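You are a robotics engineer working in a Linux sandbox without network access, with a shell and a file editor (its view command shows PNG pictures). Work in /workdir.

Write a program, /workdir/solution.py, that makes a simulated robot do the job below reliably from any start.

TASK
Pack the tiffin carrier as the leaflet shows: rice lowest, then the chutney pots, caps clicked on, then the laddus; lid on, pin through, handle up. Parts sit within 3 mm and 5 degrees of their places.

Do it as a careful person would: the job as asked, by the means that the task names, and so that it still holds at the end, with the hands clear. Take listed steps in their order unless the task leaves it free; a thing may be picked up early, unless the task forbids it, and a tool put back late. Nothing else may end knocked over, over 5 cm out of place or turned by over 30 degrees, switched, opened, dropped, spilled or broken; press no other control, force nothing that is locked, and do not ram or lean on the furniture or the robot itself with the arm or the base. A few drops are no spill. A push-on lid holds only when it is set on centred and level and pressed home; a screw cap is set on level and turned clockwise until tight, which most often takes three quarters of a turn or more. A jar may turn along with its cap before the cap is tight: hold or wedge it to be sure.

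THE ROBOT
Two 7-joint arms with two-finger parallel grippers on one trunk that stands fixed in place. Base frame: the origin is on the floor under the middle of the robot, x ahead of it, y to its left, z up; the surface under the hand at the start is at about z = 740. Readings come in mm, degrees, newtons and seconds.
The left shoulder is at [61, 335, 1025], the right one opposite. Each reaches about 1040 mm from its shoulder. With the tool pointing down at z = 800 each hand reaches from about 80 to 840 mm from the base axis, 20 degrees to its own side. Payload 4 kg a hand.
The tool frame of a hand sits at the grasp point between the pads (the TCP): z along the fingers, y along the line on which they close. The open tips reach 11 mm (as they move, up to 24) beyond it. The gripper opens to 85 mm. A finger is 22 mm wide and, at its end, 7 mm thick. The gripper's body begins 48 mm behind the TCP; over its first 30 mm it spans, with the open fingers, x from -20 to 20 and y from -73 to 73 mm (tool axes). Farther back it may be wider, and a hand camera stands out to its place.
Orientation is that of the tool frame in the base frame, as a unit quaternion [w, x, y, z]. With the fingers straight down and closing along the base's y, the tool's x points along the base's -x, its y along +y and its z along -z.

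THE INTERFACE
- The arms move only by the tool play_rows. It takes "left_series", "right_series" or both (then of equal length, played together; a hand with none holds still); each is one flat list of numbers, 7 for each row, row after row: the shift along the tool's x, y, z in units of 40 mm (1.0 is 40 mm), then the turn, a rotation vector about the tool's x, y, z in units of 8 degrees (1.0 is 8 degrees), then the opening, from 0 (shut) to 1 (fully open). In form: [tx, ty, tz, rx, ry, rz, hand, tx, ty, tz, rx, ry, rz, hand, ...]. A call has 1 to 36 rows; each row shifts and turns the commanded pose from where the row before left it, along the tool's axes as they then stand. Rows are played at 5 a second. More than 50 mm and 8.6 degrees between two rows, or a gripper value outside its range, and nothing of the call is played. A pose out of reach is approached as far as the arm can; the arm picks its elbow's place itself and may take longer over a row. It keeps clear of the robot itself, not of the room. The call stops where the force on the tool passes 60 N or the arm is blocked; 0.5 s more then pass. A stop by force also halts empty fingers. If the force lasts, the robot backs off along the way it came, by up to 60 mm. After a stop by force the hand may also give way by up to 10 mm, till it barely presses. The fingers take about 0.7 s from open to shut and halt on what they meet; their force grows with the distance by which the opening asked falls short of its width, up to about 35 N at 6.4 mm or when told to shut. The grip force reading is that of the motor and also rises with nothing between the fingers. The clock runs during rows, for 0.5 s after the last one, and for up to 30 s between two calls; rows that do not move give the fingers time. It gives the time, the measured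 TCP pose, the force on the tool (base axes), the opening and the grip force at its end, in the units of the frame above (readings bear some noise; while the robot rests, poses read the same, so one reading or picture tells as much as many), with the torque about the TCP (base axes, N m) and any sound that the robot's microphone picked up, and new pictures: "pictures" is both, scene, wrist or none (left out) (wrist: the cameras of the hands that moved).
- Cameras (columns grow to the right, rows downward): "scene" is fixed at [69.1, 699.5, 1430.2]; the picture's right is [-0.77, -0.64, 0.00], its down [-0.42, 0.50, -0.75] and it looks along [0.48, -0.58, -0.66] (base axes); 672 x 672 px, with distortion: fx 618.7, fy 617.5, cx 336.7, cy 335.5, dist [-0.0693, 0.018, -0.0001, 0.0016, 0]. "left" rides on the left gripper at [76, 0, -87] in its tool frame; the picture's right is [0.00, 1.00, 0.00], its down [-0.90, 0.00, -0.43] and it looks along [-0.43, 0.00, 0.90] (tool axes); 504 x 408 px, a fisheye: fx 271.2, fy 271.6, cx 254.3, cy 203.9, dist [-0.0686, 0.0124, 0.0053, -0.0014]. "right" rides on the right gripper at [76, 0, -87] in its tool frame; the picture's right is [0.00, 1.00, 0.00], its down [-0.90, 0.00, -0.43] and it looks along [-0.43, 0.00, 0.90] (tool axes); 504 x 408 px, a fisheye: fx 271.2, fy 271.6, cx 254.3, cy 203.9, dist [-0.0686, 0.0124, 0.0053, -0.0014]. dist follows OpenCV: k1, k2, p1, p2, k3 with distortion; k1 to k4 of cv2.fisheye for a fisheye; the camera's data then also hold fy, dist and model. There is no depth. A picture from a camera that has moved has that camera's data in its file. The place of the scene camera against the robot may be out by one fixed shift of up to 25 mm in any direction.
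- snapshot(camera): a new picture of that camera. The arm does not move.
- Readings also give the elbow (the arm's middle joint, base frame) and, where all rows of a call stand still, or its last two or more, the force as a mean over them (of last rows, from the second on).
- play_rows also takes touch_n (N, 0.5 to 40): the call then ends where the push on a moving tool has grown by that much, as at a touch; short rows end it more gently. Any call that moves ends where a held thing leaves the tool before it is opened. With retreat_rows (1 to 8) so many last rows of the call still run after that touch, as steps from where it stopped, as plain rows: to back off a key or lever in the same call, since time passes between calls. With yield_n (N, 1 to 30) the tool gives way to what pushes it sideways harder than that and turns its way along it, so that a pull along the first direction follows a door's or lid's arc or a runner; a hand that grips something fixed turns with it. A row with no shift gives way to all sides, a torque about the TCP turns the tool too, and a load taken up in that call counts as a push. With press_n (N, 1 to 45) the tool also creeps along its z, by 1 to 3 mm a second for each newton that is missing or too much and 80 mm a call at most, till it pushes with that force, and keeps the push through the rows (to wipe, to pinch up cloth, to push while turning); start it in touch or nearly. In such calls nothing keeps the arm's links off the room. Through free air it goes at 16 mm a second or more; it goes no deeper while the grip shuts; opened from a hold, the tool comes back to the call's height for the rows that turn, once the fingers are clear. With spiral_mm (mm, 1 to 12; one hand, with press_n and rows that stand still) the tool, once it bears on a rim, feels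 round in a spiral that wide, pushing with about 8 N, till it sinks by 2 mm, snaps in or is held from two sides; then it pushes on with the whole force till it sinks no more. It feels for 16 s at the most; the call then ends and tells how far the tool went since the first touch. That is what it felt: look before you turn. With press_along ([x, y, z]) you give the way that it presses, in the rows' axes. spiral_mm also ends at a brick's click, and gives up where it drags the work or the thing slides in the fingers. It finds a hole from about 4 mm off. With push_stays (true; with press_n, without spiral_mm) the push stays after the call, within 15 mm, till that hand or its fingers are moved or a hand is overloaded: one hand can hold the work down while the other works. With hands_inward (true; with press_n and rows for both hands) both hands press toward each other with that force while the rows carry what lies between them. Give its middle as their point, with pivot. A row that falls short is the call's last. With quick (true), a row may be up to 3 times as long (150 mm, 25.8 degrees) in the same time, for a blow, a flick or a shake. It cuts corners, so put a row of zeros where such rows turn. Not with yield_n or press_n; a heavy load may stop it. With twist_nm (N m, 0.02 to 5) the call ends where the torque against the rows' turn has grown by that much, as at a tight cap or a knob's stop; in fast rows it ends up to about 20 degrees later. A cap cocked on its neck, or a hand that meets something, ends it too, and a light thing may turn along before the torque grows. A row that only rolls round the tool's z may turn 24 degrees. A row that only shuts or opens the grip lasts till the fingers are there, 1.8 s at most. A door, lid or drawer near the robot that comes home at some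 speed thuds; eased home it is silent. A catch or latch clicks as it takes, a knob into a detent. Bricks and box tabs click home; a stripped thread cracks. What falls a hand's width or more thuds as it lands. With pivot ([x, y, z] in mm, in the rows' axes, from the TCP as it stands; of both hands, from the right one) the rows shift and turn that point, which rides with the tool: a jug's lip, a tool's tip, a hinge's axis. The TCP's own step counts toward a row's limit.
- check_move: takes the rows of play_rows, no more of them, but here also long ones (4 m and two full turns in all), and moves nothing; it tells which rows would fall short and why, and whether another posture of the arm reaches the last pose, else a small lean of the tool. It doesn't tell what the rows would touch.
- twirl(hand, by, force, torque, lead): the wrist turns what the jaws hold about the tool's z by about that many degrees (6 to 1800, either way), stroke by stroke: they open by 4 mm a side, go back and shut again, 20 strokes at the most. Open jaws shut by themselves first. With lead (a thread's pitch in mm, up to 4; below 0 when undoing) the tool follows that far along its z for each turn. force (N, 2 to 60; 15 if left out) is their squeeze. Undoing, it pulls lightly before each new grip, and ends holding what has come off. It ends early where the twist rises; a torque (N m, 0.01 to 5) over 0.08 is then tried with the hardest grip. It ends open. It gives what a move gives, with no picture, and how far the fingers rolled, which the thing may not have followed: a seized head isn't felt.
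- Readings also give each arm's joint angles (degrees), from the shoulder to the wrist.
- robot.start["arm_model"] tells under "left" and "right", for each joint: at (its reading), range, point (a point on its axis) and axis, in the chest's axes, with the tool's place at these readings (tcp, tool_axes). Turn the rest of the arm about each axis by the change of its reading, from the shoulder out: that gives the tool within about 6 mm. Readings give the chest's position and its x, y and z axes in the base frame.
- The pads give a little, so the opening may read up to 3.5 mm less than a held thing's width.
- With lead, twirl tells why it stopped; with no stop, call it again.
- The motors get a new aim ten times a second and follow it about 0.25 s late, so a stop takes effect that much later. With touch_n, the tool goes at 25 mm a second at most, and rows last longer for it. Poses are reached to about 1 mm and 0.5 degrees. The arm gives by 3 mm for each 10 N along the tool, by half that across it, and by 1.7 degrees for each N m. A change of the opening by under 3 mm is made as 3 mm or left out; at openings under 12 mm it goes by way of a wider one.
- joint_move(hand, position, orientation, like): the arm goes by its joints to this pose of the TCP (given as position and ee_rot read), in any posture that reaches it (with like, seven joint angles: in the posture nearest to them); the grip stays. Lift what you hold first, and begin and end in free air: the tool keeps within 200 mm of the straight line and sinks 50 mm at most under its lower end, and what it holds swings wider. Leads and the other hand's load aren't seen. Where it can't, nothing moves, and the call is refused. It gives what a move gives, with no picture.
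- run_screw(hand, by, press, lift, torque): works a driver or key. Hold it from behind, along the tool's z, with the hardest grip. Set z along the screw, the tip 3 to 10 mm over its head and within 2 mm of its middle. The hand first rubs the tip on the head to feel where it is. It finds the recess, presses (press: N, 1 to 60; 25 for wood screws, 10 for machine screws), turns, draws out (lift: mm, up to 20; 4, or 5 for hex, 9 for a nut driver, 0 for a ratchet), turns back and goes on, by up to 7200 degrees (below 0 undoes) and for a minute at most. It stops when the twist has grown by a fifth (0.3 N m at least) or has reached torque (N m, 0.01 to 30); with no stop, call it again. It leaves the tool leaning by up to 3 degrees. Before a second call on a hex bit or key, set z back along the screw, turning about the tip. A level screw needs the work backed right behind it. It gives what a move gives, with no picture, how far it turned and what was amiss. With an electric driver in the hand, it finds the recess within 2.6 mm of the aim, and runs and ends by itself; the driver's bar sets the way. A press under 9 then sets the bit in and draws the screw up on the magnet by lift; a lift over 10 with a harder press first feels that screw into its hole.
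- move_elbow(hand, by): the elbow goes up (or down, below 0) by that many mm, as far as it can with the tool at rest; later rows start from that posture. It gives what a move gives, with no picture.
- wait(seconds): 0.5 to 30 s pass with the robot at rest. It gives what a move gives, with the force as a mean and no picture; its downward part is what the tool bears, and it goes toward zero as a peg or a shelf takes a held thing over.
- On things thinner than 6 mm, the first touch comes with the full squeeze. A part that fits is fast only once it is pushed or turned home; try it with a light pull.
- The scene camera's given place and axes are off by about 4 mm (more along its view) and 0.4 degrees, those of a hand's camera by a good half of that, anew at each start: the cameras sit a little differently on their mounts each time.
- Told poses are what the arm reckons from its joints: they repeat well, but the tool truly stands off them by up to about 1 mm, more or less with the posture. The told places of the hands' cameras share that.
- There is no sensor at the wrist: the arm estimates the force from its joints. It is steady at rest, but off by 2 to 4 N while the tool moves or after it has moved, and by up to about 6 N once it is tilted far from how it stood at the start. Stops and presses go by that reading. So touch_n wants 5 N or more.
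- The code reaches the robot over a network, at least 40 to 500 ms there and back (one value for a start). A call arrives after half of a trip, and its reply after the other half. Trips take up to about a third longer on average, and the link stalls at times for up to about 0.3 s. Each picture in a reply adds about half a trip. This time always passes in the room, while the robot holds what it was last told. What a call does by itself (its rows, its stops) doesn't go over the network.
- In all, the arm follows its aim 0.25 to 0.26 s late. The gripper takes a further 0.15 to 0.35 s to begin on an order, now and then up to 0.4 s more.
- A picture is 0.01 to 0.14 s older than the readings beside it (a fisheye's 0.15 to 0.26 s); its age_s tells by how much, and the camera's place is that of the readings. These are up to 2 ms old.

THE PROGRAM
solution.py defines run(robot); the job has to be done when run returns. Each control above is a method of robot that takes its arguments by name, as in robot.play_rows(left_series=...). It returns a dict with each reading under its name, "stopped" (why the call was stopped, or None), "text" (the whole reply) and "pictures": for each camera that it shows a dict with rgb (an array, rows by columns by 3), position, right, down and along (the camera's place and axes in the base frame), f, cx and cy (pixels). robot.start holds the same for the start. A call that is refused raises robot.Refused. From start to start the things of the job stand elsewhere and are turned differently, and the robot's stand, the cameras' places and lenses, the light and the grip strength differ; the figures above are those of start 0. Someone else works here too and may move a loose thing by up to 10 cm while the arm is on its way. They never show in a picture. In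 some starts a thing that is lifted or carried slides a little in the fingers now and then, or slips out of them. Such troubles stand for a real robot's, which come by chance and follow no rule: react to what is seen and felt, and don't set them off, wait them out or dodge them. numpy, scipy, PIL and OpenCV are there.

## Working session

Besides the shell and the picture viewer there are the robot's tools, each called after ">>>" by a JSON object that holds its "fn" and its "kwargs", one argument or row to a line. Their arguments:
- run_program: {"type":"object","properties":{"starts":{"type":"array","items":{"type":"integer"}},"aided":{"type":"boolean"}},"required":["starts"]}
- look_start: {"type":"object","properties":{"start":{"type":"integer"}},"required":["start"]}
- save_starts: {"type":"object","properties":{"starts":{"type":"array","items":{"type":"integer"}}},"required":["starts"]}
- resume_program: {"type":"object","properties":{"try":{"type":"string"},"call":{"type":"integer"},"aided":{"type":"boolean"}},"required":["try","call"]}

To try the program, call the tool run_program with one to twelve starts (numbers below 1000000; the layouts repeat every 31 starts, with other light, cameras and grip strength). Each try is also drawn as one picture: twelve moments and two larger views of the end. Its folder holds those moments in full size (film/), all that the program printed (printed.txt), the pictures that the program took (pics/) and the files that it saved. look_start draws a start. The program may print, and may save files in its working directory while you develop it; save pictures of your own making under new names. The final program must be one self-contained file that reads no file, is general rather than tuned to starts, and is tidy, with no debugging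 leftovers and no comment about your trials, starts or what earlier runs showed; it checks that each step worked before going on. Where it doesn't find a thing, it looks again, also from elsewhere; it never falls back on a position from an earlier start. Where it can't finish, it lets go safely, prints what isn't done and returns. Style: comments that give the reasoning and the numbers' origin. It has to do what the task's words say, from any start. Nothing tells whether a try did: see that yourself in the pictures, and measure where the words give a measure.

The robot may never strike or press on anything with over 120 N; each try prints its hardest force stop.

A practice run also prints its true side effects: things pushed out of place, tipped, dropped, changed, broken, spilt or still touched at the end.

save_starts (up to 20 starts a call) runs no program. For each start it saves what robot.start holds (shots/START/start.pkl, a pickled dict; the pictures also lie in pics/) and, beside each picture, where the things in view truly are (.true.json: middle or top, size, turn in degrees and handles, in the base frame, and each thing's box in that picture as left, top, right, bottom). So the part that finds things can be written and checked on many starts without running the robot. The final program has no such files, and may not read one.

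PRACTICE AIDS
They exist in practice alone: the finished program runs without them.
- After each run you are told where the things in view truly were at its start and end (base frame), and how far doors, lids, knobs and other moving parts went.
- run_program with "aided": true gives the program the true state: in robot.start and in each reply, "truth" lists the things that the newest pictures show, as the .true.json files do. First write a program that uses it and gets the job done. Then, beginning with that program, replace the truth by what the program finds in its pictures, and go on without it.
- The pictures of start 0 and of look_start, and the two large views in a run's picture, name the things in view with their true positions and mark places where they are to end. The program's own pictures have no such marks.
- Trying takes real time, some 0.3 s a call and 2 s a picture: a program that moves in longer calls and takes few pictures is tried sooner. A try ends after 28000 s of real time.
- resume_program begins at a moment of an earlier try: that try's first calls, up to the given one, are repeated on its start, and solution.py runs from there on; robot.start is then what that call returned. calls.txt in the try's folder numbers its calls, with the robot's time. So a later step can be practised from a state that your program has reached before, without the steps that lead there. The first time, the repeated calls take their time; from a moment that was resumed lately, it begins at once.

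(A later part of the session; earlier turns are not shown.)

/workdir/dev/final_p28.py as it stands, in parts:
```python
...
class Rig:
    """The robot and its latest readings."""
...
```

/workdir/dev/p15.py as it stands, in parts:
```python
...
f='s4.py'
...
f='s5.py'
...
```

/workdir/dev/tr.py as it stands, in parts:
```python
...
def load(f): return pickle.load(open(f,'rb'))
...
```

```bash
cd /workdir/dev
cat > e26.py <<'EOF'


def run(robot):
    s = robot.start
    print("TEXT", s["text"][:900])
    rig = Rig(robot) if "arm_model" in s else None
    def tr(r):
        for t in r.get("truth") or []:
            print("   ", t)
    r = robot.snapshot(camera="left"); tr(r)
    r = robot.snapshot(camera="scene"); tr(r)
    q = s["left_ee_rot"]; R = Rotation.from_quat([q[1], q[2], q[3], q[0]]).as_matrix()
    w = 19.7 / 85
    def go(dz, step, **o):
        n = int(abs(dz) / step)
        v = R.T @ np.array([0, 0, np.sign(dz) * step]) / 40
        r = robot.play_rows(left_series=[*map(float, v), 0, 0, 0, w] * n + [0, 0, 0, 0, 0, 0, w] * 2, **o)
        print(dz, r["left_position"], r["left_force"], r["left_torque"], r["left_grip_width"], r["stopped"])
        return r
    go(-15, 5, touch_n=6)
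    for _ in range(3):
        r = go(-16, 2, touch_n=6)
        tr(robot.snapshot(camera="left"))
        if r["stopped"]: break
    robot.snapshot(camera="scene")
EOF
grep -n "lid" s5.py | head -20; bash mk2.sh s1.py s2.py s3.py s4.py s5.py s6.py e26.py; tail -3 /workdir/solution.py
```

```text
16:         Step("lid", (FLOOR + 3 * PITCH) * Z), Step("pin", np.array([91.5, 0, HOLE_Z]))]
20:GRIPS = {"tier": ((0, 67.3, 42), 13, 26, 3.5, 18), "lid": ((0, 0, 25), 8, 50, 27, 45),
120:    elif shape == "lid":
        tr(robot.snapshot(camera="left"))
        if r["stopped"]: break
    robot.snapshot(camera="scene")
```

```bash
cd /workdir/dev; sed -n 1,260p s5.py
```

```text
# ---------------------------------------------------------------- planning

Step = namedtuple("Step", "name place")                      # the place of the thing's foot, in frame axes
Hold = namedtuple("Hold", "tool opening width release")      # the tool's pose in the thing's axes; openings
Fitting = namedtuple("Fitting", "hold place entry")          # a way into the frame: from place + entry to place
Stand = namedtuple("Stand", "arm thing hold pose slant")     # a thing's pose at which an arm can take or leave it

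POT_SLOTS = {"green pot": 90, "red pot": 210, "white pot": 330}  # as in the leaflet's view from above
STEPS = [Step("rice tier", FLOOR * Z), Step("tier", (FLOOR + PITCH) * Z),
         *(Step(name, polar(36.5, slot, FLOOR + PITCH + TIER_FLOOR)) for name, slot in POT_SLOTS.items()),
         *(Step("cap", polar(36.5, slot, FLOOR + PITCH + TIER_FLOOR + CAP_SEAT)) for slot in POT_SLOTS.values()),
         Step("tier", (FLOOR + 2 * PITCH) * Z),
         *(Step("laddu", polar(40, slot, FLOOR + 2 * PITCH + TIER_FLOOR)) for slot in (45, 135, 225, 315)),
         Step("lid", (FLOOR + 3 * PITCH) * Z), Step("pin", np.array([91.5, 0, HOLE_Z]))]

# The point that the pads close on, how far it lies behind their tips, the
# opening on the way in, the thing's width there, and the opening to let go.
GRIPS = {"tier": ((0, 67.3, 42), 13, 26, 3.5, 18), "lid": ((0, 0, 25), 8, 50, 27, 45),
         "pot": ((0, 0, 22), 7, 64, 46, 51), "cap": ((0, 0, 8), 3.6, 72, 52.5, 58),
         "laddu": ((0, 0, 20), 8, 60, 39, 46), "frame": ((UPRIGHT_X, -15, 188), 13, 24, 3, 20)}
PAD = 11.0  # half a pad's width
LOW = 6.0   # what could roll off the table if it fell is carried this high, where the way is clear


def make_hold(point, R, depth, opening, width, release, floor=1.2):
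    """The hold is raised as far as it takes to keep the fingers above a floor."""
    tool = tips_at(point + depth * R[:, 2], R, width)
    lowest = tool.out(hand_balls(round(width))[:, :3])[:, 2].min()
    return Hold(tool.moved(max(floor - lowest, 0) * Z), opening, width, release)


def round_hold(name, lean, side=1):
    point, *sizes = GRIPS[name.split()[-1]]
    floor = 34 if name == "rice tier" else 1.2  # the rice comes up to 31 mm
    return make_hold(np.multiply(point, (1, side, 1)), pointing_down(0, lean), *sizes, floor)


def pin_hold(pin, along, yaw, lean, roll=0):
    """A hold on the head or, further along, on the shaft; the roll is about the pin."""
    pose, depth = pin.pose.moved(-TABLE * Z), 4 if pin.is_flat else 7  # a propped pin's height is 2 mm in doubt
    sizes = (30, 16.6, 28) if along < 12 else (15, 4.6, 15)
    R = turn(Z, pose.yaw) @ turn(X, roll) @ pointing_down(yaw, lean)
    # A rolled hand only gets past the shaft's middle if its lower finger bears on the table.
    hold = make_hold(pose.out(along * X), R, depth, *sizes, floor=-1 if roll else 1.2)
    return hold._replace(tool=pose.inverse() @ hold.tool)


def stray_hold(thing, yaw, lean=0, aside=0, depth=8, slack=18):
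    """A hold across a fallen thing's diameter or its ends, with the tips below its middle; or None."""
    pose, R = thing.pose.lifted_to(thing.middle), pointing_down(thing.yaw + yaw, lean)
    endwise = abs(R[:, 1] @ pose.R[:, 2]) * (thing.shape != "laddu")
    if not 0.25 < endwise < 0.97:  # within 14 degrees, the jaws turn it square to them
        width = 2 * thing.half if endwise > 0.5 else GRIPS[thing.shape][3]
        hold = make_hold(pose.p + aside * R[:, 0], R, depth, width + slack, width, width + slack)
        return hold._replace(tool=pose.inverse() @ hold.tool)


def table_holds(thing):
    """Holds for moving a thing about on the table, the surest first."""
    shape = thing.shape
    if isinstance(thing, Fallen):
        # It may lie anyhow in a tier, where there is little room, so a wide sample of holds is tried.
        sample = np.random.default_rng().uniform((0, -35, -8, 4, 7), (360, 25, 8, 9, 18), (1000, 5))
        return filter(None, (stray_hold(thing, *way) for way in chain(product((0, 180, 90, 270), (0, -15)), sample)))
    if shape == "frame":
        # An upright's faces are pinched beside the handle's hinge.
        point, *sizes = GRIPS[shape]
        return [make_hold(np.add(np.multiply(point, (x, 1, 1)), 0.2 * lean * Y), turn(X, lean) @ pointing_down(yaw), *sizes)
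                for lean in (0, 20) for x in (1, -1) for yaw in (90, 270)]
    if shape == "pin":
        # A pin that lies far off and across the arm can only be reached with a roll. The head is too thick for any,
        # and the shaft gets lower towards the tip; these limits leave the tips 2 mm past its middle.
        most = {0: 0, 36: 35, 75: 25, 120: 15}
        ways = [way for way in product(most, (0, 15, -15, 28, -28, 40, -40, -48), range(-35, 40, 5))
                if abs(way[2]) <= most[way[0]]]
        ways.sort(key=lambda way: way[0] / 3 + abs(way[1]) / 2 + 2 * abs(way[2]))
        return [pin_hold(thing, along, yaw, lean, roll) for along, lean, roll in ways for yaw in (0, 180)]
    return [round_hold(thing.name, lean, side) for lean in (0, -15, -25, 15, -35, 25, -42)
            for side in ((1, -1) if shape == "tier" else (1,))]


def strokes(stand):
    """Pairs of tool poses between which the hand turns a fallen thing from one way of resting to the next.

    Near the table the hand can lean from -50 to 40 degrees. What lies upside
    down needs all of that; otherwise, after 60 degrees a thing falls the rest.
    """
    thing, p, across = stand.thing, stand.pose.p, stand.pose.R[:, 1]
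    tilt, yaw = thing.tilt, heading(across) - 90
    while tilt:
        rest = min(rest for rest in thing.rests if rest >= tilt - 90)
        by = min(tilt - rest, 90 if thing.tilt == 180 else 60)
        before, after = (Fallen(thing.name, p, yaw, t).at(p, yaw) for t in (tilt, tilt - by))
        R = turn(across, by / 2) @ stand.pose.R @ stand.hold.tool.R
        # Leaning pads reach 16 mm below their middle, which is kept 17 mm from a face that is down.
        pads = before.out(max(17 - thing.half, 0) * (-Z if rest else Z))
        start = tips_at(pads + PAD * R[:, 2], R, stand.hold.width)
        yield start, after @ before.inverse() @ start
        tilt = rest


def fittings(step):
    """The ways to bring the step's thing to its place, the roomiest first.

    They were found by testing the hand's shape against the frame, the tier
    and the neighbours; each leaves 3 mm or more. Fingers close along the
    tier's wall, and the wrist leans to the middle to miss the uprights.
    """
    shape, slot = step.name.split()[-1], heading(step.place)
    if shape == "pin":
        # The lean keeps the hand behind the head and off the upright.
        entry = (UPRIGHT_X + 14 + PIN_TIP - step.place[0]) * X
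        return [Fitting(pin_hold(Pin("pin", Pin.lying(Z, 0)), -4, 0, 30), standing(step.place, 180), entry)]
    if shape == "tier":
        # Held on the side away from the handle, with the camera towards one upright or the other.
        ways = [(90 + side * (90 - yaw), lean, side) for side in (-1, 1)
                for yaw, lean in ((12, 0), (-8, -15), (-15, -25), (22, 15), (-28, -35), (25, 25))]
    elif shape == "lid":
        ways = [(yaw, lean, 1) for lean in (0, -15, -25, -35) for yaw in range(0, 360, 45)]
    elif shape == "laddu":
        skew = -8 * np.sign(step.place[0] * step.place[1])
        ways = [(slot + 180 + skew / 2, -20, 1), (slot + 180 + skew, -11, 1), (slot + skew, 11, 1)]
    elif step.place[1] > 0:
        ways = [(slot, 6, 1), (slot + 180, -15, 1), (slot + 180, -25, 1)]
    else:
        ways = [(slot + 180, lean, 1) for lean in (-15, -10, -22)]
    return [Fitting(round_hold(step.name, lean, side), standing(step.place, yaw), (FRAME_TOP + 10 - step.place[2]) * Z)
            for yaw, lean, side in ways]


FITTINGS = [fittings(step) for step in STEPS]


def fitting_ease(arm, frame_pose, fitting):
    tool = fitting.place @ fitting.hold.tool
    return min(arm.ease(frame_pose @ tool), arm.ease(frame_pose @ tool.moved(fitting.entry)))


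def handle_grasp(frame_pose, R, raised):
    """The pads hold the handle's 11 mm grip 9 mm behind their tips."""
    return frame_pose @ tips_at(handle_line([90], raised)[0] + 9 * R[:, 2], R, 11)


def handle_ways(arms, frame_pose):
    """Arms and tool axes (in frame axes) that can swing the handle up, the most upright first."""
    for (roll, lean), arm, yaw in product(((0, 0), (20, 0), (-20, 0), (0, 20), (0, -20)), arms, (0, 180)):
        R = turn(X, roll) @ pointing_down(yaw, lean)
        if all(arm.ease(handle_grasp(frame_pose, R, raised).moved(over * Z)) > 1
               for raised, over in ((FOLDED, 0), (FOLDED, 45), (40, 0), (RAISED, 20))):
            yield arm, R


class Scene:
    """What stands on the table, and where the arms can take and leave things."""

    def __init__(self, table, things, arms, setbacks, touches):
        self.table, self.arms, self.fresh = table, arms, True
        self.setbacks = setbacks  # how often the present step has failed
        self.touches = touches    # tool poses at which the hand has met something unforeseen in that step
        self.frame = next(t for t in things if t.name == "frame")
        self.loose = [t for t in things if t is not self.frame]
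        self.goal = None  # the frame's pose to be, while it has yet to be put there
        self.fixtures = [posts for posts in (table.rest_posts(things), table.leaflet_posts()) if len(posts)]
        self.odd = []     # places where something small lies that is not known yet
        self.inside = []  # the small things that are packed in the top tier
        self.give = 0     # how far the fingers may shove those, to get at a stray among them

    def obstacles(self, *but):
        inside = [t.posts() - (0, 0, self.give, self.give) for t in self.inside]
        return self.fixtures + inside + [t.posts() for t in (self.frame, *self.loose) if t not in but]

    def mark_odd_spots(self):
        spots = self.table.spots(KINDS["white pot"]._replace(count=30, colour=None), 24)
        self.odd = [p for p, _ in spots if clearance(np.array([(*p, 0)]), self.obstacles()) > 10][:5]

    def spots_around(self, p, reach):
        """Where near a place a small thing may rest: on the table, or up on something low."""
        spots = np.vstack([level_grid(p - reach, p + reach, 4, TABLE + z).reshape(-1, 3) for z in (0, 8)])
        posts = np.vstack([t.posts() for t in (self.frame, *self.loose)])
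        return spots[(cdist(spots[:, :2], posts[:, :2]) > posts[:, 3]).all(1)]

    def check_around(self, thing, view):
        """A neighbour that has left its place may now stand in the hand's way."""
        for other in () if self.fresh else self.loose:
            if other is not thing and apart(other.pose.p, thing.pose.p) < 170 + other.kind.radius \
                    and other.in_view(view, 0.6) and not other.refit([view], 4):
                inside = other.pose.out(other.outline[:, :3] * (0.7, 0.7, 1))
                if view.sample(view.shares["table"], inside).mean() > 0.2:
                    raise Trouble(f"the {other.name} has been moved")

    def top(self, thing):
        """The TCP's height for carrying. The frame need only clear the tiers; rice hangs lower; the pin may droop."""
        return {"frame": TABLE + 272, "rice tier": CRUISE + 8, "pin": TABLE + 310}.get(thing.name, CRUISE)

    def least_room(self, thing):
        """The obstacles' shapes have some margin of their own."""
        return 0.5 if self.setbacks > 3 or isinstance(thing, Fallen) else 3

    def room(self, stand, obstacles):
        """The least gap on the way up from a stand. What the load starts on or beside doesn't count."""
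        arm, thing, hold = stand[:3]
        load = placed(hold.tool.inverse(), thing.underside())
        least = 20
        if isinstance(thing, Fallen):  # the jaws must not close on a tier's wall as well
            between = [(0, y * hold.opening, tip_reach(hold.width), 1) for y in np.linspace(-0.5, 0.5, 30)]
            least = min(least, clearance(placed(stand.pose @ hold.tool, np.array(between)), obstacles))
        for n, pose in enumerate(arm.ascent(stand.pose @ hold.tool, stand.slant, self.top(thing))):
            least = min(least, clearance(arm.balls(pose, hold.opening), obstacles))
            if any(difference(pose, touch) < 13 for touch in self.touches):  # the poses lie 25 mm apart
                return 0
            if n > 2:
                least = min(least, clearance(placed(pose, load), obstacles) + 2)
            if least < self.least_room(thing):
                break
        return least

    def bent_inward(self, stand, way):
        """A load's way up, bent away from the table's edge as far as there is room, since what falls may roll."""
        arm, thing, hold = stand[:3]
        depth, load = self.gaps([]), placed(hold.tool.inverse(), thing.underside())
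        inward = flat(self.table.grid[depth >= min(200, depth.max())] - stand.pose.p)
        inward = inward[np.linalg.norm(inward, axis=1).argmin()]
        # The load stays clear of low neighbours from its third pose on, 35 mm up, and of tiers from its fifth.
        for share, swerve, first in product((1, 0.7, 0.4), (0, 35, -35), (3, 5)):
            bent = [arm.drawn_in(pose.moved(share * min(n / 6, 1) * turn(Z, swerve) @ inward))
                    for n, pose in enumerate(way[first + 1:], 1)]
            if all(arm.ease(pose) > -1 and clearance(np.vstack([arm.balls(pose, hold.opening), placed(pose, load)]),
                                                     self.obstacles(thing)) > 15 for pose in bent):
                return way[:first + 1] + bent
        return way

    def best_stand(self, stands, enough=12):
        """The first of the stands with enough room, else the roomiest that will do, else None."""
        best, most = None, 0
        for stand in stands:
            for slant in (False, True)[:1 + (stand.hold.tool.R[2, 2] > -0.99)]:
                room = self.room(stand._replace(slant=slant), self.obstacles(stand.thing))
                if room > max(most, self.least_room(stand.thing)):
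                    best, most = stand._replace(slant=slant), room + 1
                if room >= enough:
                    return best
        return best

    @staticmethod
    def stands(arm, thing, hold, pose, least=1):
        """The stands within reach for a thing at a pose, the easiest first. Round things may be taken from any side."""
        poses = [standing(pose.p, yaw) for yaw in range(0, 360, 12)] if thing.is_round else [pose]
        rated = [(arm.ease(pose @ hold.tool), n) for n, pose in enumerate(poses)]
        return [Stand(arm, thing, hold, poses[n], False) for ease, n in sorted(rated, reverse=True) if ease > least]

    def in_turn(self, ways):
        """After every second setback, the next of the ways comes first."""
        first = self.setbacks // 2 % len(ways)
        return ways[first:] + ways[:first]

    def usable(self, number):
        return [(arm, fitting) for fitting in self.in_turn(FITTINGS[number]) for arm in self.arms
                if fitting_ease(arm, self.goal or self.frame.pose, fitting) > 0]
```

>>> {"fn": "resume_program", "kwargs": {
  "try": "045_start712",
  "call": 563,
  "aided": true
}}

```text
start 712: the program ran to its end; ended at 1364 s after 6 calls; force stops 0; side effects: tiffin lid is still touched; picture: runs/046_start712/film.png
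truly, at the start (base frame, mm): tiffin frame middle [568.0, 50.0, 843.0], turned -90.0 degrees; rice tier middle [474.0, 219.0, 767.0], turned -93.0 degrees; tiffin tier middle [710.0, 234.0, 767.0], turned -74.0 degrees; tiffin tier middle [675.0, 419.0, 767.0], turned -81.0 degrees; chutney pot middle [724.0, 101.0, 755.0], turned 77.0 degrees; chutney pot middle [458.0, -127.0, 755.0], turned 19.0 degrees; chutney pot middle [554.0, -161.0, 755.0], turned 129.0 degrees; laddu middle [435.0, -310.0, 759.0], turned 40.0 degrees; laddu middle [443.0, -388.0, 759.0], turned -52.0 degrees; laddu middle [672.0, -251.0, 759.0], turned 60.0 degrees; laddu middle [573.0, -355.0, 759.0], turned -87.0 degrees; tiffin lid middle [449.0, 407.0, 755.0], turned -141.0 degrees; locking pin middle [881.0, -195.0, 746.0], turned 96.0 degrees; blue pot cap middle [443.0, 62.0, 745.0], turned -142.0 degrees; blue pot cap middle [531.0, -262.0, 745.0], turned -144.0 degrees; blue pot cap middle [672.0, -397.0, 745.0], turned 127.0 degrees
truly, at the end (base frame, mm): tiffin frame middle [599.0, 5.0, 843.0], turned -80.0 degrees; rice tier middle [599.0, 5.0, 771.0], turned -173.0 degrees; tiffin tier middle [598.0, 5.0, 870.0], turned 14.0 degrees; tiffin tier middle [599.0, 5.0, 820.0], turned 20.0 degrees; tiffin lid middle [597.0, 7.0, 908.0], turned -74.0 degrees; locking pin middle [881.0, -195.0, 746.0], turned 96.0 degrees; tiffin handle middle [681.0, 20.0, 925.0], turned to -100.0 degrees (shut -100.0, open 0.0); pin rest middle [789.0, -174.0, 752.0], turned -59.0 degrees; tiffin carrier leaflet middle [948.0, 220.0, 873.0], turned -85.0 degrees
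truly, parts that move: tiffin handle turns from -100 (shut) to 0 (open) degrees: -100 at the start, -100 to -100 on the way, -100 at the end
 [597.2, 6.0, 937.5] [1.1, -0.7, 2.1] [0.12, 0.0, 0.13] 26.7 stopped in row 6 (left hand): the force on the tool changed by as much as was asked; the commanded pose now lies on the row's line, as far along as the tool got
    {'name': 'tiffin frame', 'centre': [599.0, 5.0, 843.0], 'size': [149.0, 142.0, 207.0], 'yaw': -80.0, 'tilt': 0, 'foot_top_z': [740.0, 947.0]}
    {'name': 'rice tier', 'centre': [599.0, 5.0, 771.0], 'size': [138.0, 138.0, 55.0], 'yaw': -173.0, 'tilt': 0, 'foot_top_z': [743.0, 798.0]}
    {'name': 'tiffin tier', 'centre': [598.0, 5.0, 870.0], 'size': [138.0, 138.0, 55.0], 'yaw': 14.0, 'tilt': 0, 'foot_top_z': [843.0, 898.0]}
    {'name': 'tiffin tier', 'centre': [599.0, 5.0, 820.0], 'size': [138.0, 138.0, 55.0], 'yaw': 20.0, 'tilt': 0, 'foot_top_z': [793.0, 848.0]}
    {'name': 'chutney pot', 'centre': [635.0, 12.0, 814.0], 'size': [46.0, 46.0, 30.0], 'yaw': -178.0, 'tilt': 0, 'foot_top_z': [799.0, 829.0]}
    {'name': 'chutney pot', 'centre': [575.0, 34.0, 814.0], 'size': [46.0, 46.0, 30.0], 'yaw': 17.0, 'tilt': 0, 'foot_top_z': [799.0, 829.0]}
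    {'name': 'chutney pot', 'centre': [586.0, -29.0, 814.0], 'size': [46.0, 46.0, 30.0], 'yaw': 115.0, 'tilt': 0, 'foot_top_z': [799.0, 829.0]}
    {'name': 'laddu', 'centre': [566.0, 28.0, 868.0], 'size': [41.0, 39.0, 39.0], 'yaw': 86.0, 'tilt': 0, 'foot_top_z': [849.0, 888.0]}
    {'name': 'laddu', 'centre': [631.0, -18.0, 868.0], 'size': [41.0, 39.0, 39.0], 'yaw': -178.0, 'tilt': 0, 'foot_top_z': [849.0, 888.0]}
    {'name': 'laddu', 'centre': [575.0, -27.0, 868.0], 'size': [41.0, 39.0, 39.0], 'yaw': -164.0, 'tilt': 0, 'foot_top_z': [849.0, 888.0]}
    {'name': 'laddu', 'centre': [621.0, 38.0, 868.0], 'size': [41.0, 39.0, 39.0], 'yaw': 67.0, 'tilt': 0, 'foot_top_z': [849.0, 888.0]}
    {'name': 'tiffin lid', 'centre': [597.0, 7.0, 908.0], 'size': [138.0, 138.0, 30.0], 'yaw': -74.0, 'tilt': 0, 'foot_top_z': [893.0, 923.0]}
    {'name': 'locking pin', 'centre': [881.0, -195.0, 746.0], 'size': [208.0, 17.0, 17.0], 'yaw': 96.0, 'tilt': 95, 'foot_top_z': [734.0, 758.0]}
    {'name': 'blue pot cap', 'centre': [635.0, 12.0, 827.0], 'size': [53.0, 53.0, 11.0], 'yaw': 108.0, 'tilt': 0, 'foot_top_z': [821.0, 832.0]}
    {'name': 'blue pot cap', 'centre': [586.0, -29.0, 827.0], 'size': [53.0, 53.0, 11.0], 'yaw': -158.0, 'tilt': 0, 'foot_top_z': [821.0, 832.0]}
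    {'name': 'blue pot cap', 'centre': [575.0, 34.0, 827.0], 'size': [53.0, 53.0, 11.0], 'yaw': 174.0, 'tilt': 0, 'foot_top_z': [821.0, 832.0]}
```

```bash
cd /workdir/runs/046_start712; grep -v "^    " printed.txt | cut -c1-900; grep "tiffin lid\|tiffin frame\|'yaw': 14" printed.txt | cut -c1-200; ls pics
```

```text
TEXT taken
-15 [597.5, 6.0, 942.8] [1.3, 0.0, 0.0] [0.08, 0.18, 0.14] 26.7 None
-16 [597.2, 6.0, 937.5] [1.1, -0.7, 2.1] [0.12, 0.0, 0.13] 26.7 stopped in row 6 (left hand): the force on the tool changed by as much as was asked; the commanded pose now lies on the row's line, as far along as the tool got
    {'name': 'tiffin frame', 'centre': [599.0, 5.0, 843.0], 'size': [149.0, 142.0, 207.0], 'yaw': -80.0, 'tilt': 0, 'foot_top_z': [740.0, 947.0]}
    {'name': 'tiffin tier', 'centre': [599.0, 5.0, 870.0], 'size': [138.0, 138.0, 55.0], 'yaw': 14.0, 'tilt': 0, 'foot_top_z': [843.0, 898.0]}
    {'name': 'tiffin lid', 'centre': [597.0, 7.0, 929.0], 'size': [138.0, 138.0, 30.0], 'yaw': -74.0, 'tilt': 0, 'foot_top_z': [913.0, 944.0]}
    {'name': 'tiffin frame', 'centre': [599.0, 5.0, 843.0], 'size': [149.0, 142.0, 207.0], 'yaw': -80.0, 'tilt': 0, 'foot_top_z': [740.0, 947.0]}
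    {'name': 'tiffin tier', 'centre': [599.0, 5.0, 870.0], 'size': [138.0, 138.0, 55.0], 'yaw': 14.0, 'tilt': 0, 'foot_top_z': [843.0, 898.0]}
    {'name': 'tiffin lid', 'centre': [597.0, 7.0, 929.0], 'size': [138.0, 138.0, 30.0], 'yaw': -74.0, 'tilt': 0, 'foot_top_z': [913.0, 944.0]}
    {'name': 'tiffin frame', 'centre': [599.0, 5.0, 843.0], 'size': [149.0, 142.0, 207.0], 'yaw': -80.0, 'tilt': 0, 'foot_top_z': [740.0, 947.0]}
    {'name': 'tiffin tier', 'centre': [598.0, 5.0, 870.0], 'size': [138.0, 138.0, 55.0], 'yaw': 14.0, 'tilt': 0, 'foot_top_z': [843.0, 898.0]}
    {'name': 'tiffin lid', 'centre': [597.0, 7.0, 908.0], 'size': [138.0, 138.0, 30.0], 'yaw': -74.0, 'tilt': 0, 'foot_top_z': [893.0, 923.0]}
618_left.json
618_left.png
619_left.json
619_left.png
620_scene.json
620_scene.png
623_left.json
623_left.png
624_scene.json
624_scene.png
```

```bash
cd /workdir/dev; cp final_p28.py /workdir/solution.py; cat > rt.py <<'EOF'
import json,glob,re,sys,numpy as np
for d in sorted(sum((glob.glob(f'/workdir/runs/{n}_*') for n in sys.argv[1:]),[])):
    fs=sorted((f for f in glob.glob(d+'/pics/*.json') if 'scene' not in f),key=lambda f:int(re.findall(r'(\d+)_[a-z]+\.json',f)[0]))
    rows=[(int(re.findall(r'(\d+)_[a-z]+\.json',f)[0]),f.split('_')[-1][0],np.array(json.load(open(f))['position'])) for f in fs]
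    out=[]
    for i in range(len(rows)-3):
        a,b,c,e=rows[i:i+4]
        if a[1]==b[1]==c[1]==e[1] and np.linalg.norm(a[2]-c[2])<8 and np.linalg.norm(b[2]-e[2])<8 and a[2][2]-b[2][2]>40 and e[0]-b[0]>7:
            out.append((b[0],int(b[2][2])))
    print(d.split('/')[-1],rows[-1][0],out)
EOF
python3 rt.py 040 041 045; sed -n 1,200p s4.py | grep -n "def holds" 
```

```text
040_start310 780 []
040_start343 721 []
040_start387 752 []
040_start421 999 []
040_start460 975 []
040_start470 689 []
041_start522 894 []
041_start528 656 []
041_start568 765 []
041_start602 724 []
041_start642 824 [(471, 1008)]
041_start681 929 []
045_start712 777 [(617, 1044), (627, 1046)]
045_start747 740 []
045_start779 733 []
045_start812 940 []
045_start844 795 []
045_start876 647 []
```

```bash
cd /workdir/dev; sed -n 1,300p s4.py
```

```text
# ------------------------------------------------------------------ things
# All sizes were measured on the things, in pictures and by the fingers' opening.

FLOOR, PITCH = 2.6, 50.0   # the lowest tier's foot stands this high, each next one by PITCH higher
TIER_FLOOR = 6.4           # a tier's floor over its foot
CAP_SEAT = 22.0            # a clicked cap's foot over its pot's
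FRAME_TOP, HOLE_Z, HINGE_Z, UPRIGHT_X = 207.0, 188.5, 200.5, 73.0
HANDLE_REACH, FOLDED, RAISED = 99.7, -10.0, 90.0
PIN_TIP, PIN_HEAD, PIN_SLOPE = 195.5, 8.3, 1.55  # tip from the head's middle, head's radius, slope as it lies


def handle_line(degrees, raised):
    """Points of the handle's arch in frame axes, the handle raised from level by an angle."""
    x, y, _ = polar(1, np.asarray(degrees, float)).T
    return np.outer(79 * x, X) + np.outer(HANDLE_REACH * y ** 0.71, turn(X, raised) @ Y) + HINGE_Z * Z


def handle_outline(raised):
    wire = np.concatenate([np.arange(1, 10, 1.5), np.arange(11, 68, 3)])
    return np.vstack([rod(handle_line(wire, raised), 1.9), rod(handle_line(180 - wire, raised), 1.9),
                      rod(handle_line(np.arange(74, 107, 4), raised), 5.5)])


def hoop(radius, x, count, **shape):
    """A ring about the x axis."""
    return ring(radius, x, count, **shape)[:, (2, 0, 1, 5, 3, 4, 6, 7)]


def pin_outline():
    """The pin's origin is the middle of its head, its x towards the tip."""
    return np.vstack([rod(np.outer(np.linspace(-10, 10, 10), X), PIN_HEAD),
                      rod(np.outer(np.linspace(18, PIN_TIP - 4, 36), X), 2.4),
                      *(hoop(PIN_HEAD - 0.5, x, 24) for x in (-12.5, 12.5))])


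# `colour` fills the outline; `border` is the colour whose border the outline follows (None: any edge).
Kind = namedtuple("Kind", "count radius height outline colour border")
KINDS = {
    "frame": Kind(1, 71, 8, ring(71.7, 7.5, 96), None, None),
    "rice tier": Kind(1, 69, 55, ring(69.5, 54, 96), "rice", None),
    "lid": Kind(1, 69, 30, ring(69.6, 6.5, 96), None, None),
    "tier": Kind(2, 69, 55, ring(69.5, 54, 96), None, None),
    "laddu": Kind(4, 20.5, 40, ring(0, 22.3, 48, rounding=19.3), "orange", "orange"),
    "cap": Kind(3, 26.5, 11, ring(27, 11, 48, wall=10), "blue", "blue"),
    "red pot": Kind(1, 23, 30, ring(22.5, 29, 48), "red", "red"),
    "green pot": Kind(1, 23, 30, ring(22.5, 29, 48), "green", "green"),
    "white pot": Kind(1, 23, 30, ring(22.5, 29, 48), "grey", None),
    "pin": Kind(1, PIN_HEAD, PIN_HEAD, pin_outline(), "red", None),
}
GLOBE = np.vstack([polar(np.sqrt(1 - z * z), range(0, 360, 10), z) for z in np.arange(-0.95, 1, 0.1)])  # even in area
SURE = 0.25  # mean edge strength: a true outline has 0.4 to 0.65, a chance one under 0.2


class Thing:
    """A loose thing; its pose is that of the middle of its foot."""

    sure, is_round = SURE, True

    def __init__(self, name, pose):
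        self.name, self.kind, self.pose = name, KINDS[name], pose
        self.shape = name.split()[-1]
        self.outline, self.strength = self.kind.outline, 0.0

    @property
    def is_big(self):
        return self.kind.radius > 50

    def at(self, p, yaw):
        """Its pose as it rests at a place on the table."""
        return standing(p, yaw)

    def fit(self, views, freedoms):
        """Moves the thing to where the views show it. Returns whether they do."""
        pose, self.strength = fit_outline(self.outline, self.kind.border, self.pose, views, freedoms)
        if self.strength > self.sure:
            self.pose = pose
        return self.strength > self.sure

    def refit(self, views, by):
        return self.fit(views, shifts(by, X, Y))

    def stays(self, views):
        """Whether the views show it within 3 mm of where it was."""
        p = self.pose.p
        return self.refit(views, 4) and apart(p, self.pose.p) < 3

    def still_there(self, view):
        """Whether a poor view, as one in the hand's shade, shows the thing where it is thought to be."""
        strength = fit_outline(self.outline, self.kind.border, self.pose, [view], shifts(3, X, Y))[1]
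        return strength > 0.6 * self.sure or not self.in_view(view)

    def recheck(self, view):
        """Finds the thing where it has been put. Pots and laddus that are further off have to be packed anew."""
        return self.refit([view], 7) or self.shape not in ("pot", "laddu") and self.refit([view], 22)

    def in_view(self, view, share=0.3):
        return view.sample(view.shown, contour(self.outline, self.pose, view.camera.p)[0]).mean() > share

    def locate(self, views):
        """Finds the whole pose from a rough place."""
        return self.refit(views, 8)

    def posts(self):
        steps = {"laddu": ((27, 20.5), (35, 16), (40, 9)), "lid": ((13, 69), (30, 14))}
        return placed(self.pose, np.array([(0, 0, *step) for step in
                                           steps.get(self.name, [(self.kind.height, self.kind.radius)])]))

    def underside(self):
        """Balls, in the thing's own axes, that stand for it while it is carried."""
        return np.array([(*p, 0) for p in polar(self.kind.radius, np.arange(0, 360, 10))])

    def hull(self):
        """Points that enclose it."""
        foot = self.underside()[:, :3] * 1.05
        return self.pose.out(np.vstack([foot, foot + self.kind.height * Z]))

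    def best_of(self, poses, views):
        self.pose = max(poses, key=lambda pose: evidence(self.outline, None, pose, views, grain=2)[0][0])


class Fallen(Thing):
    """A small thing that is tipped, or that lies in the frame.

    Its pose is that of its middle; its top is tilted towards the yaw.
    """

    sure, is_round = 0.2, False  # steel on its side mirrors the table, and gives only 0.25
    # Radius, the middle's height over the foot, and the tilts at which it comes to rest on the table.
    SHAPES = {"pot": (22.5, 15, (0, 90, 180)), "cap": (26.5, 5.5, (0, 90, 180)), "laddu": (19.3, 22.3, (0, 71, 104, 135))}

    def __init__(self, name, p, yaw=0.0, tilt=0.0):
        super().__init__(name, Pose(p, turn(Z, yaw) @ turn(Y, tilt)))
        self.tilt, (radius, self.half, self.rests) = tilt, self.SHAPES[self.shape]
        cos, sin, _ = polar(1, tilt)
        if self.shape == "laddu":
            self.middle = max(self.half * cos + 12.4 * sin, radius)  # its height, on the cup's foot or on its side
            self.outline = np.vstack([ring(0, 0, 24, rounding=19.8), hoop(0, 0, 24, rounding=19.8)])
            self.body = 1.1 * radius * GLOBE[::3]
        else:
            self.middle, end = self.half * abs(cos) + radius * sin, self.half - 0.5
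            rims = np.vstack([ring(radius, end, 48), ring(radius - 0.5, -end, 48)])
            # Of a pot, the arcs on top show best; of a cap, the border of its blue.
            sides = rod(np.outer(np.linspace(-0.8, 0.8, int(0.7 * self.half)) * self.half, Z), radius)
            self.outline = np.vstack([
                rims[rims[:, 2] * cos > end / 2] if abs(cos) > 0.5 else rims[:0],
                ring(radius, end, 48, wall=2 * end) if self.shape == "cap" else rims[rims[:, 0] * sin < -0.4 * radius],
                sides if sin > 0.5 else sides[:0]])
            self.body = rims[::2, :3]
        self.kind = self.kind._replace(radius=np.linalg.norm(self.body, axis=1).max(),
                                       border="blue" if self.shape == "cap" else None)

    @property
    def yaw(self):
        return heading(self.pose.R[:, 1]) - 90

    @property
    def on_table(self):
        return self.pose.p[2] - self.middle < TABLE + 6

    def at(self, p, yaw):
        return Pose(at_height(p, TABLE + self.middle), turn(Z, yaw) @ turn(Y, self.tilt))

    def refit(self, views, by):
        """It was found from several sides, which one view can't better. In a tier that may not show it at all."""
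        return all(self.still_there(view) for view in views)

    def in_view(self, view, share=0.3):
        return self.on_table and super().in_view(view, share)

    def posts(self):
        return np.array([(*self.pose.p + self.middle * Z, self.kind.radius)])

    def underside(self):
        """It may lie against a wall, which it can then be lifted along."""
        return np.column_stack([0.85 * self.body, np.zeros(len(self.body))])

    def hull(self):
        return self.pose.out(1.1 * self.body)

    def tint(self, views, colour, z):
        """How much of a colour the views show at a level across its axis."""
        return np.mean([v.sample(v.shares[colour], self.pose.out(polar(12, range(0, 360, 30), z))) for v in views] or 0)

    def credit(self, views):
        """A measure of how well the views show its top to be where its pose has it."""
        sides = {v: unit(self.pose.into(v.camera.p)) for v in views}
        if self.shape == "laddu":  # the ball is orange above its middle, the cup white below it
            points = self.pose.out(18 * GLOBE)
            return sum((GLOBE @ side - 0.3).clip(0) * v.sample(v.shown, points)
                       @ ((v.sample(v.tones, points)[:, 1] < -0.5) == (GLOBE[:, 2] > 0)) for v, side in sides.items())
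        if self.shape == "pot" and 60 < self.tilt < 120:  # its foot mirrors the table
            return sum(-end * self.tint([v for v in views if end * sides[v][2] > 0.2], "table", end * self.half)
                       for end in (-1, 1))
        # In a pot's top and in a cap's foot, a floor's far edge shows 9 mm in. Its
        # strength is over 0.12 and 0.38; from the other end it is under 0.05 and 0.18.
        end, doubt, radius = (-1, 0.28, 25) if self.shape == "cap" else (1, 0.08, 21)
        floor, found = ring(radius, end * (self.half - 9.3), 48), np.zeros(2)
        for v in (v for v in views if end * sides[v][2] > 0.2):
            total, count = evidence(floor[floor[:, :3] @ unit(flat(sides[v])) < -0.6 * radius], None, self.pose,
                                    [v], np.array(shifts(0.5 * end, *np.outer(range(-2, 4), self.pose.R[:, 2]))))
            found += total.max(), count
        return (found[0] - doubt * found[1]) / max(found[1], 1)

    def settled(self, yaw, tilt):
        """The thing at this place with its top tilted so; as it rests on the table, if it nearly does."""
        thing = Fallen(self.name, self.pose.p, yaw, min(self.rests, key=lambda rest: abs(rest - tilt)))
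        if thing.on_table and abs(thing.tilt - tilt) < 18:
            thing.pose = thing.at(self.pose.p, yaw)
        else:
            thing = Fallen(self.name, self.pose.p, yaw, tilt)
        thing.strength = self.strength
        return thing


def examine(name, spots, views):
    """A small thing, however it lies, that the views show resting on one of the spots; or None."""
    is_ball, rough = name == "laddu", []
    moves = np.hstack([spots - spots.mean(0), 0 * spots])

    def strengths(thing, *moves, **options):
        total, count = evidence(thing.outline, thing.kind.border, thing.pose, views, *moves, **options, hidden_too=True)
        return total / count

    ways = [(yaw, tilt) for tilt, step in ((0, 360), (22, 45), (45, 30), (68, 24), (90, 15)) for yaw in range(0, 360, step)]
    for way in ways[:1] if is_ball else ways:
        thing = Fallen(name, spots.mean(0), *way)
        thing.pose.p += thing.middle * Z
        found = strengths(thing, moves, grain=2)
        thing.pose.p += moves[found.argmax(), :3]
        rough.append((found.max(), thing))
    things = [thing for _, thing in sorted(rough, key=lambda r: -r[0])[:6]
              if thing.fit(views, shifts(5, X, Y, Z) + turns(12, X, Y) * (not is_ball))]
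    best = max(things, key=strengths, default=None)
    if best is None or strengths(best) < best.sure:
        return None
    if is_ball and np.mean([v.sample(v.shares["orange"] * v.shown, best.pose.out(18 * GLOBE)) for v in views]) < 0.05:
        return None  # a small circle is found by chance too; of a laddu, at least a seventh shows orange
    tops = np.outer((1, -1), best.pose.R[:, 2])
    ways = product(range(0, 360, 10), best.rests) if is_ball else [(heading(top), angle_between(top, Z)) for top in tops]
    thing = max((best.settled(*way) for way in ways), key=lambda t: t.credit(views))
    if thing.tilt or not thing.on_table:
        return thing
    upright = Thing(name, standing(at_height(thing.pose.p, TABLE)))
    return upright if thing.tint(views, upright.kind.colour, 5) > 0.4 and upright.refit(views, 4) else None


class Frame(Thing):
    """The carrier's frame with what is stacked in it: up to three tiers, then the lid."""

    sure = 0.22  # of an upright's rounded edges only the outer side shows
    is_round = False

    def __init__(self, name, pose, stacked=0, raised=FOLDED):
        super().__init__(name, pose)
        self.stack(stacked, raised)

    def stack(self, stacked, raised=FOLDED):
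        self.stacked, self.raised = stacked, raised
        top = KINDS[("frame", "tier", "tier", "tier", "lid")[stacked]]
        foot = FLOOR + PITCH * (stacked - 1) if stacked else 0
        self.rim, self.top = top.outline + np.eye(8)[2] * foot, foot + top.height
        heights = np.linspace(max(self.top, 100), FRAME_TOP - 5, 8)
        sides = [edge(np.outer(heights, Z) + (x * UPRIGHT_X, y * 9.7, 0), np.tile(s * Z, (8, 1)), 1.6)
                 for x, y, s in product((-1, 1), repeat=3)]
        # A tier may stand 2 mm off the middle, so only the frame's own parts tell its pose.
        self.outline = np.vstack([handle_outline(raised), *sides, self.rim[:0 if stacked else None]])

    def refit(self, views, by):
        return self.fit(views, shifts(by, X, Y) + turns(0.8 * by, Z))

    def locate(self, views):
        middle = fit_outline(self.rim, None, self.pose, views, shifts(8, X, Y))[0].p
        self.best_of([standing(middle, yaw) for yaw in range(0, 360, 3)], views)
        return self.refit(views, 4)

    def shows_rim(self, view):
        """Whether its uppermost rim is where it should be, which shows even where a load hides the uprights."""
        return fit_outline(self.rim, None, self.pose, [view], shifts(4, X, Y))[1] > 0.28

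    def holds(self, thing, place, view):
        """Where, in frame axes, a view from above shows a thing that is to stand near the place; or None."""
        thing.pose = self.pose @ standing(place, 180)
        if not (thing.in_view(view, 0.6) and thing.recheck(view)):
            return None
        if thing.shape == "lid" and view.sample(view.shares["orange"], thing.pose.out(polar(40, range(360)))).mean() > 0.2:
            return None  # the open tier's rim is like the lid's, but the laddus show in it
        # Shade and mirror images at the tier's wall shift the outlines by up to 1 mm along the radius.
        scale = {"pot": 0.97, "cap": 0.98, "laddu": 1.015}.get(thing.shape, 1)
        return self.pose.into(thing.pose.p) * (scale, scale, 1)

    def spots_inside(self):
        """Where a small thing may rest in the top tier: on its floor, or on what is packed in it."""
        floor = FLOOR + PITCH * (self.stacked - 1) + TIER_FLOOR
        spots = np.vstack([level_grid((-56, -56), (56, 56), 4, floor + z).reshape(-1, 3) for z in range(0, 33, 8)])
        return self.pose.out(spots[np.linalg.norm(flat(spots), axis=1) < 58])

    def find_handle(self, view):
        angles = np.arange(FOLDED, RAISED + 10)
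```

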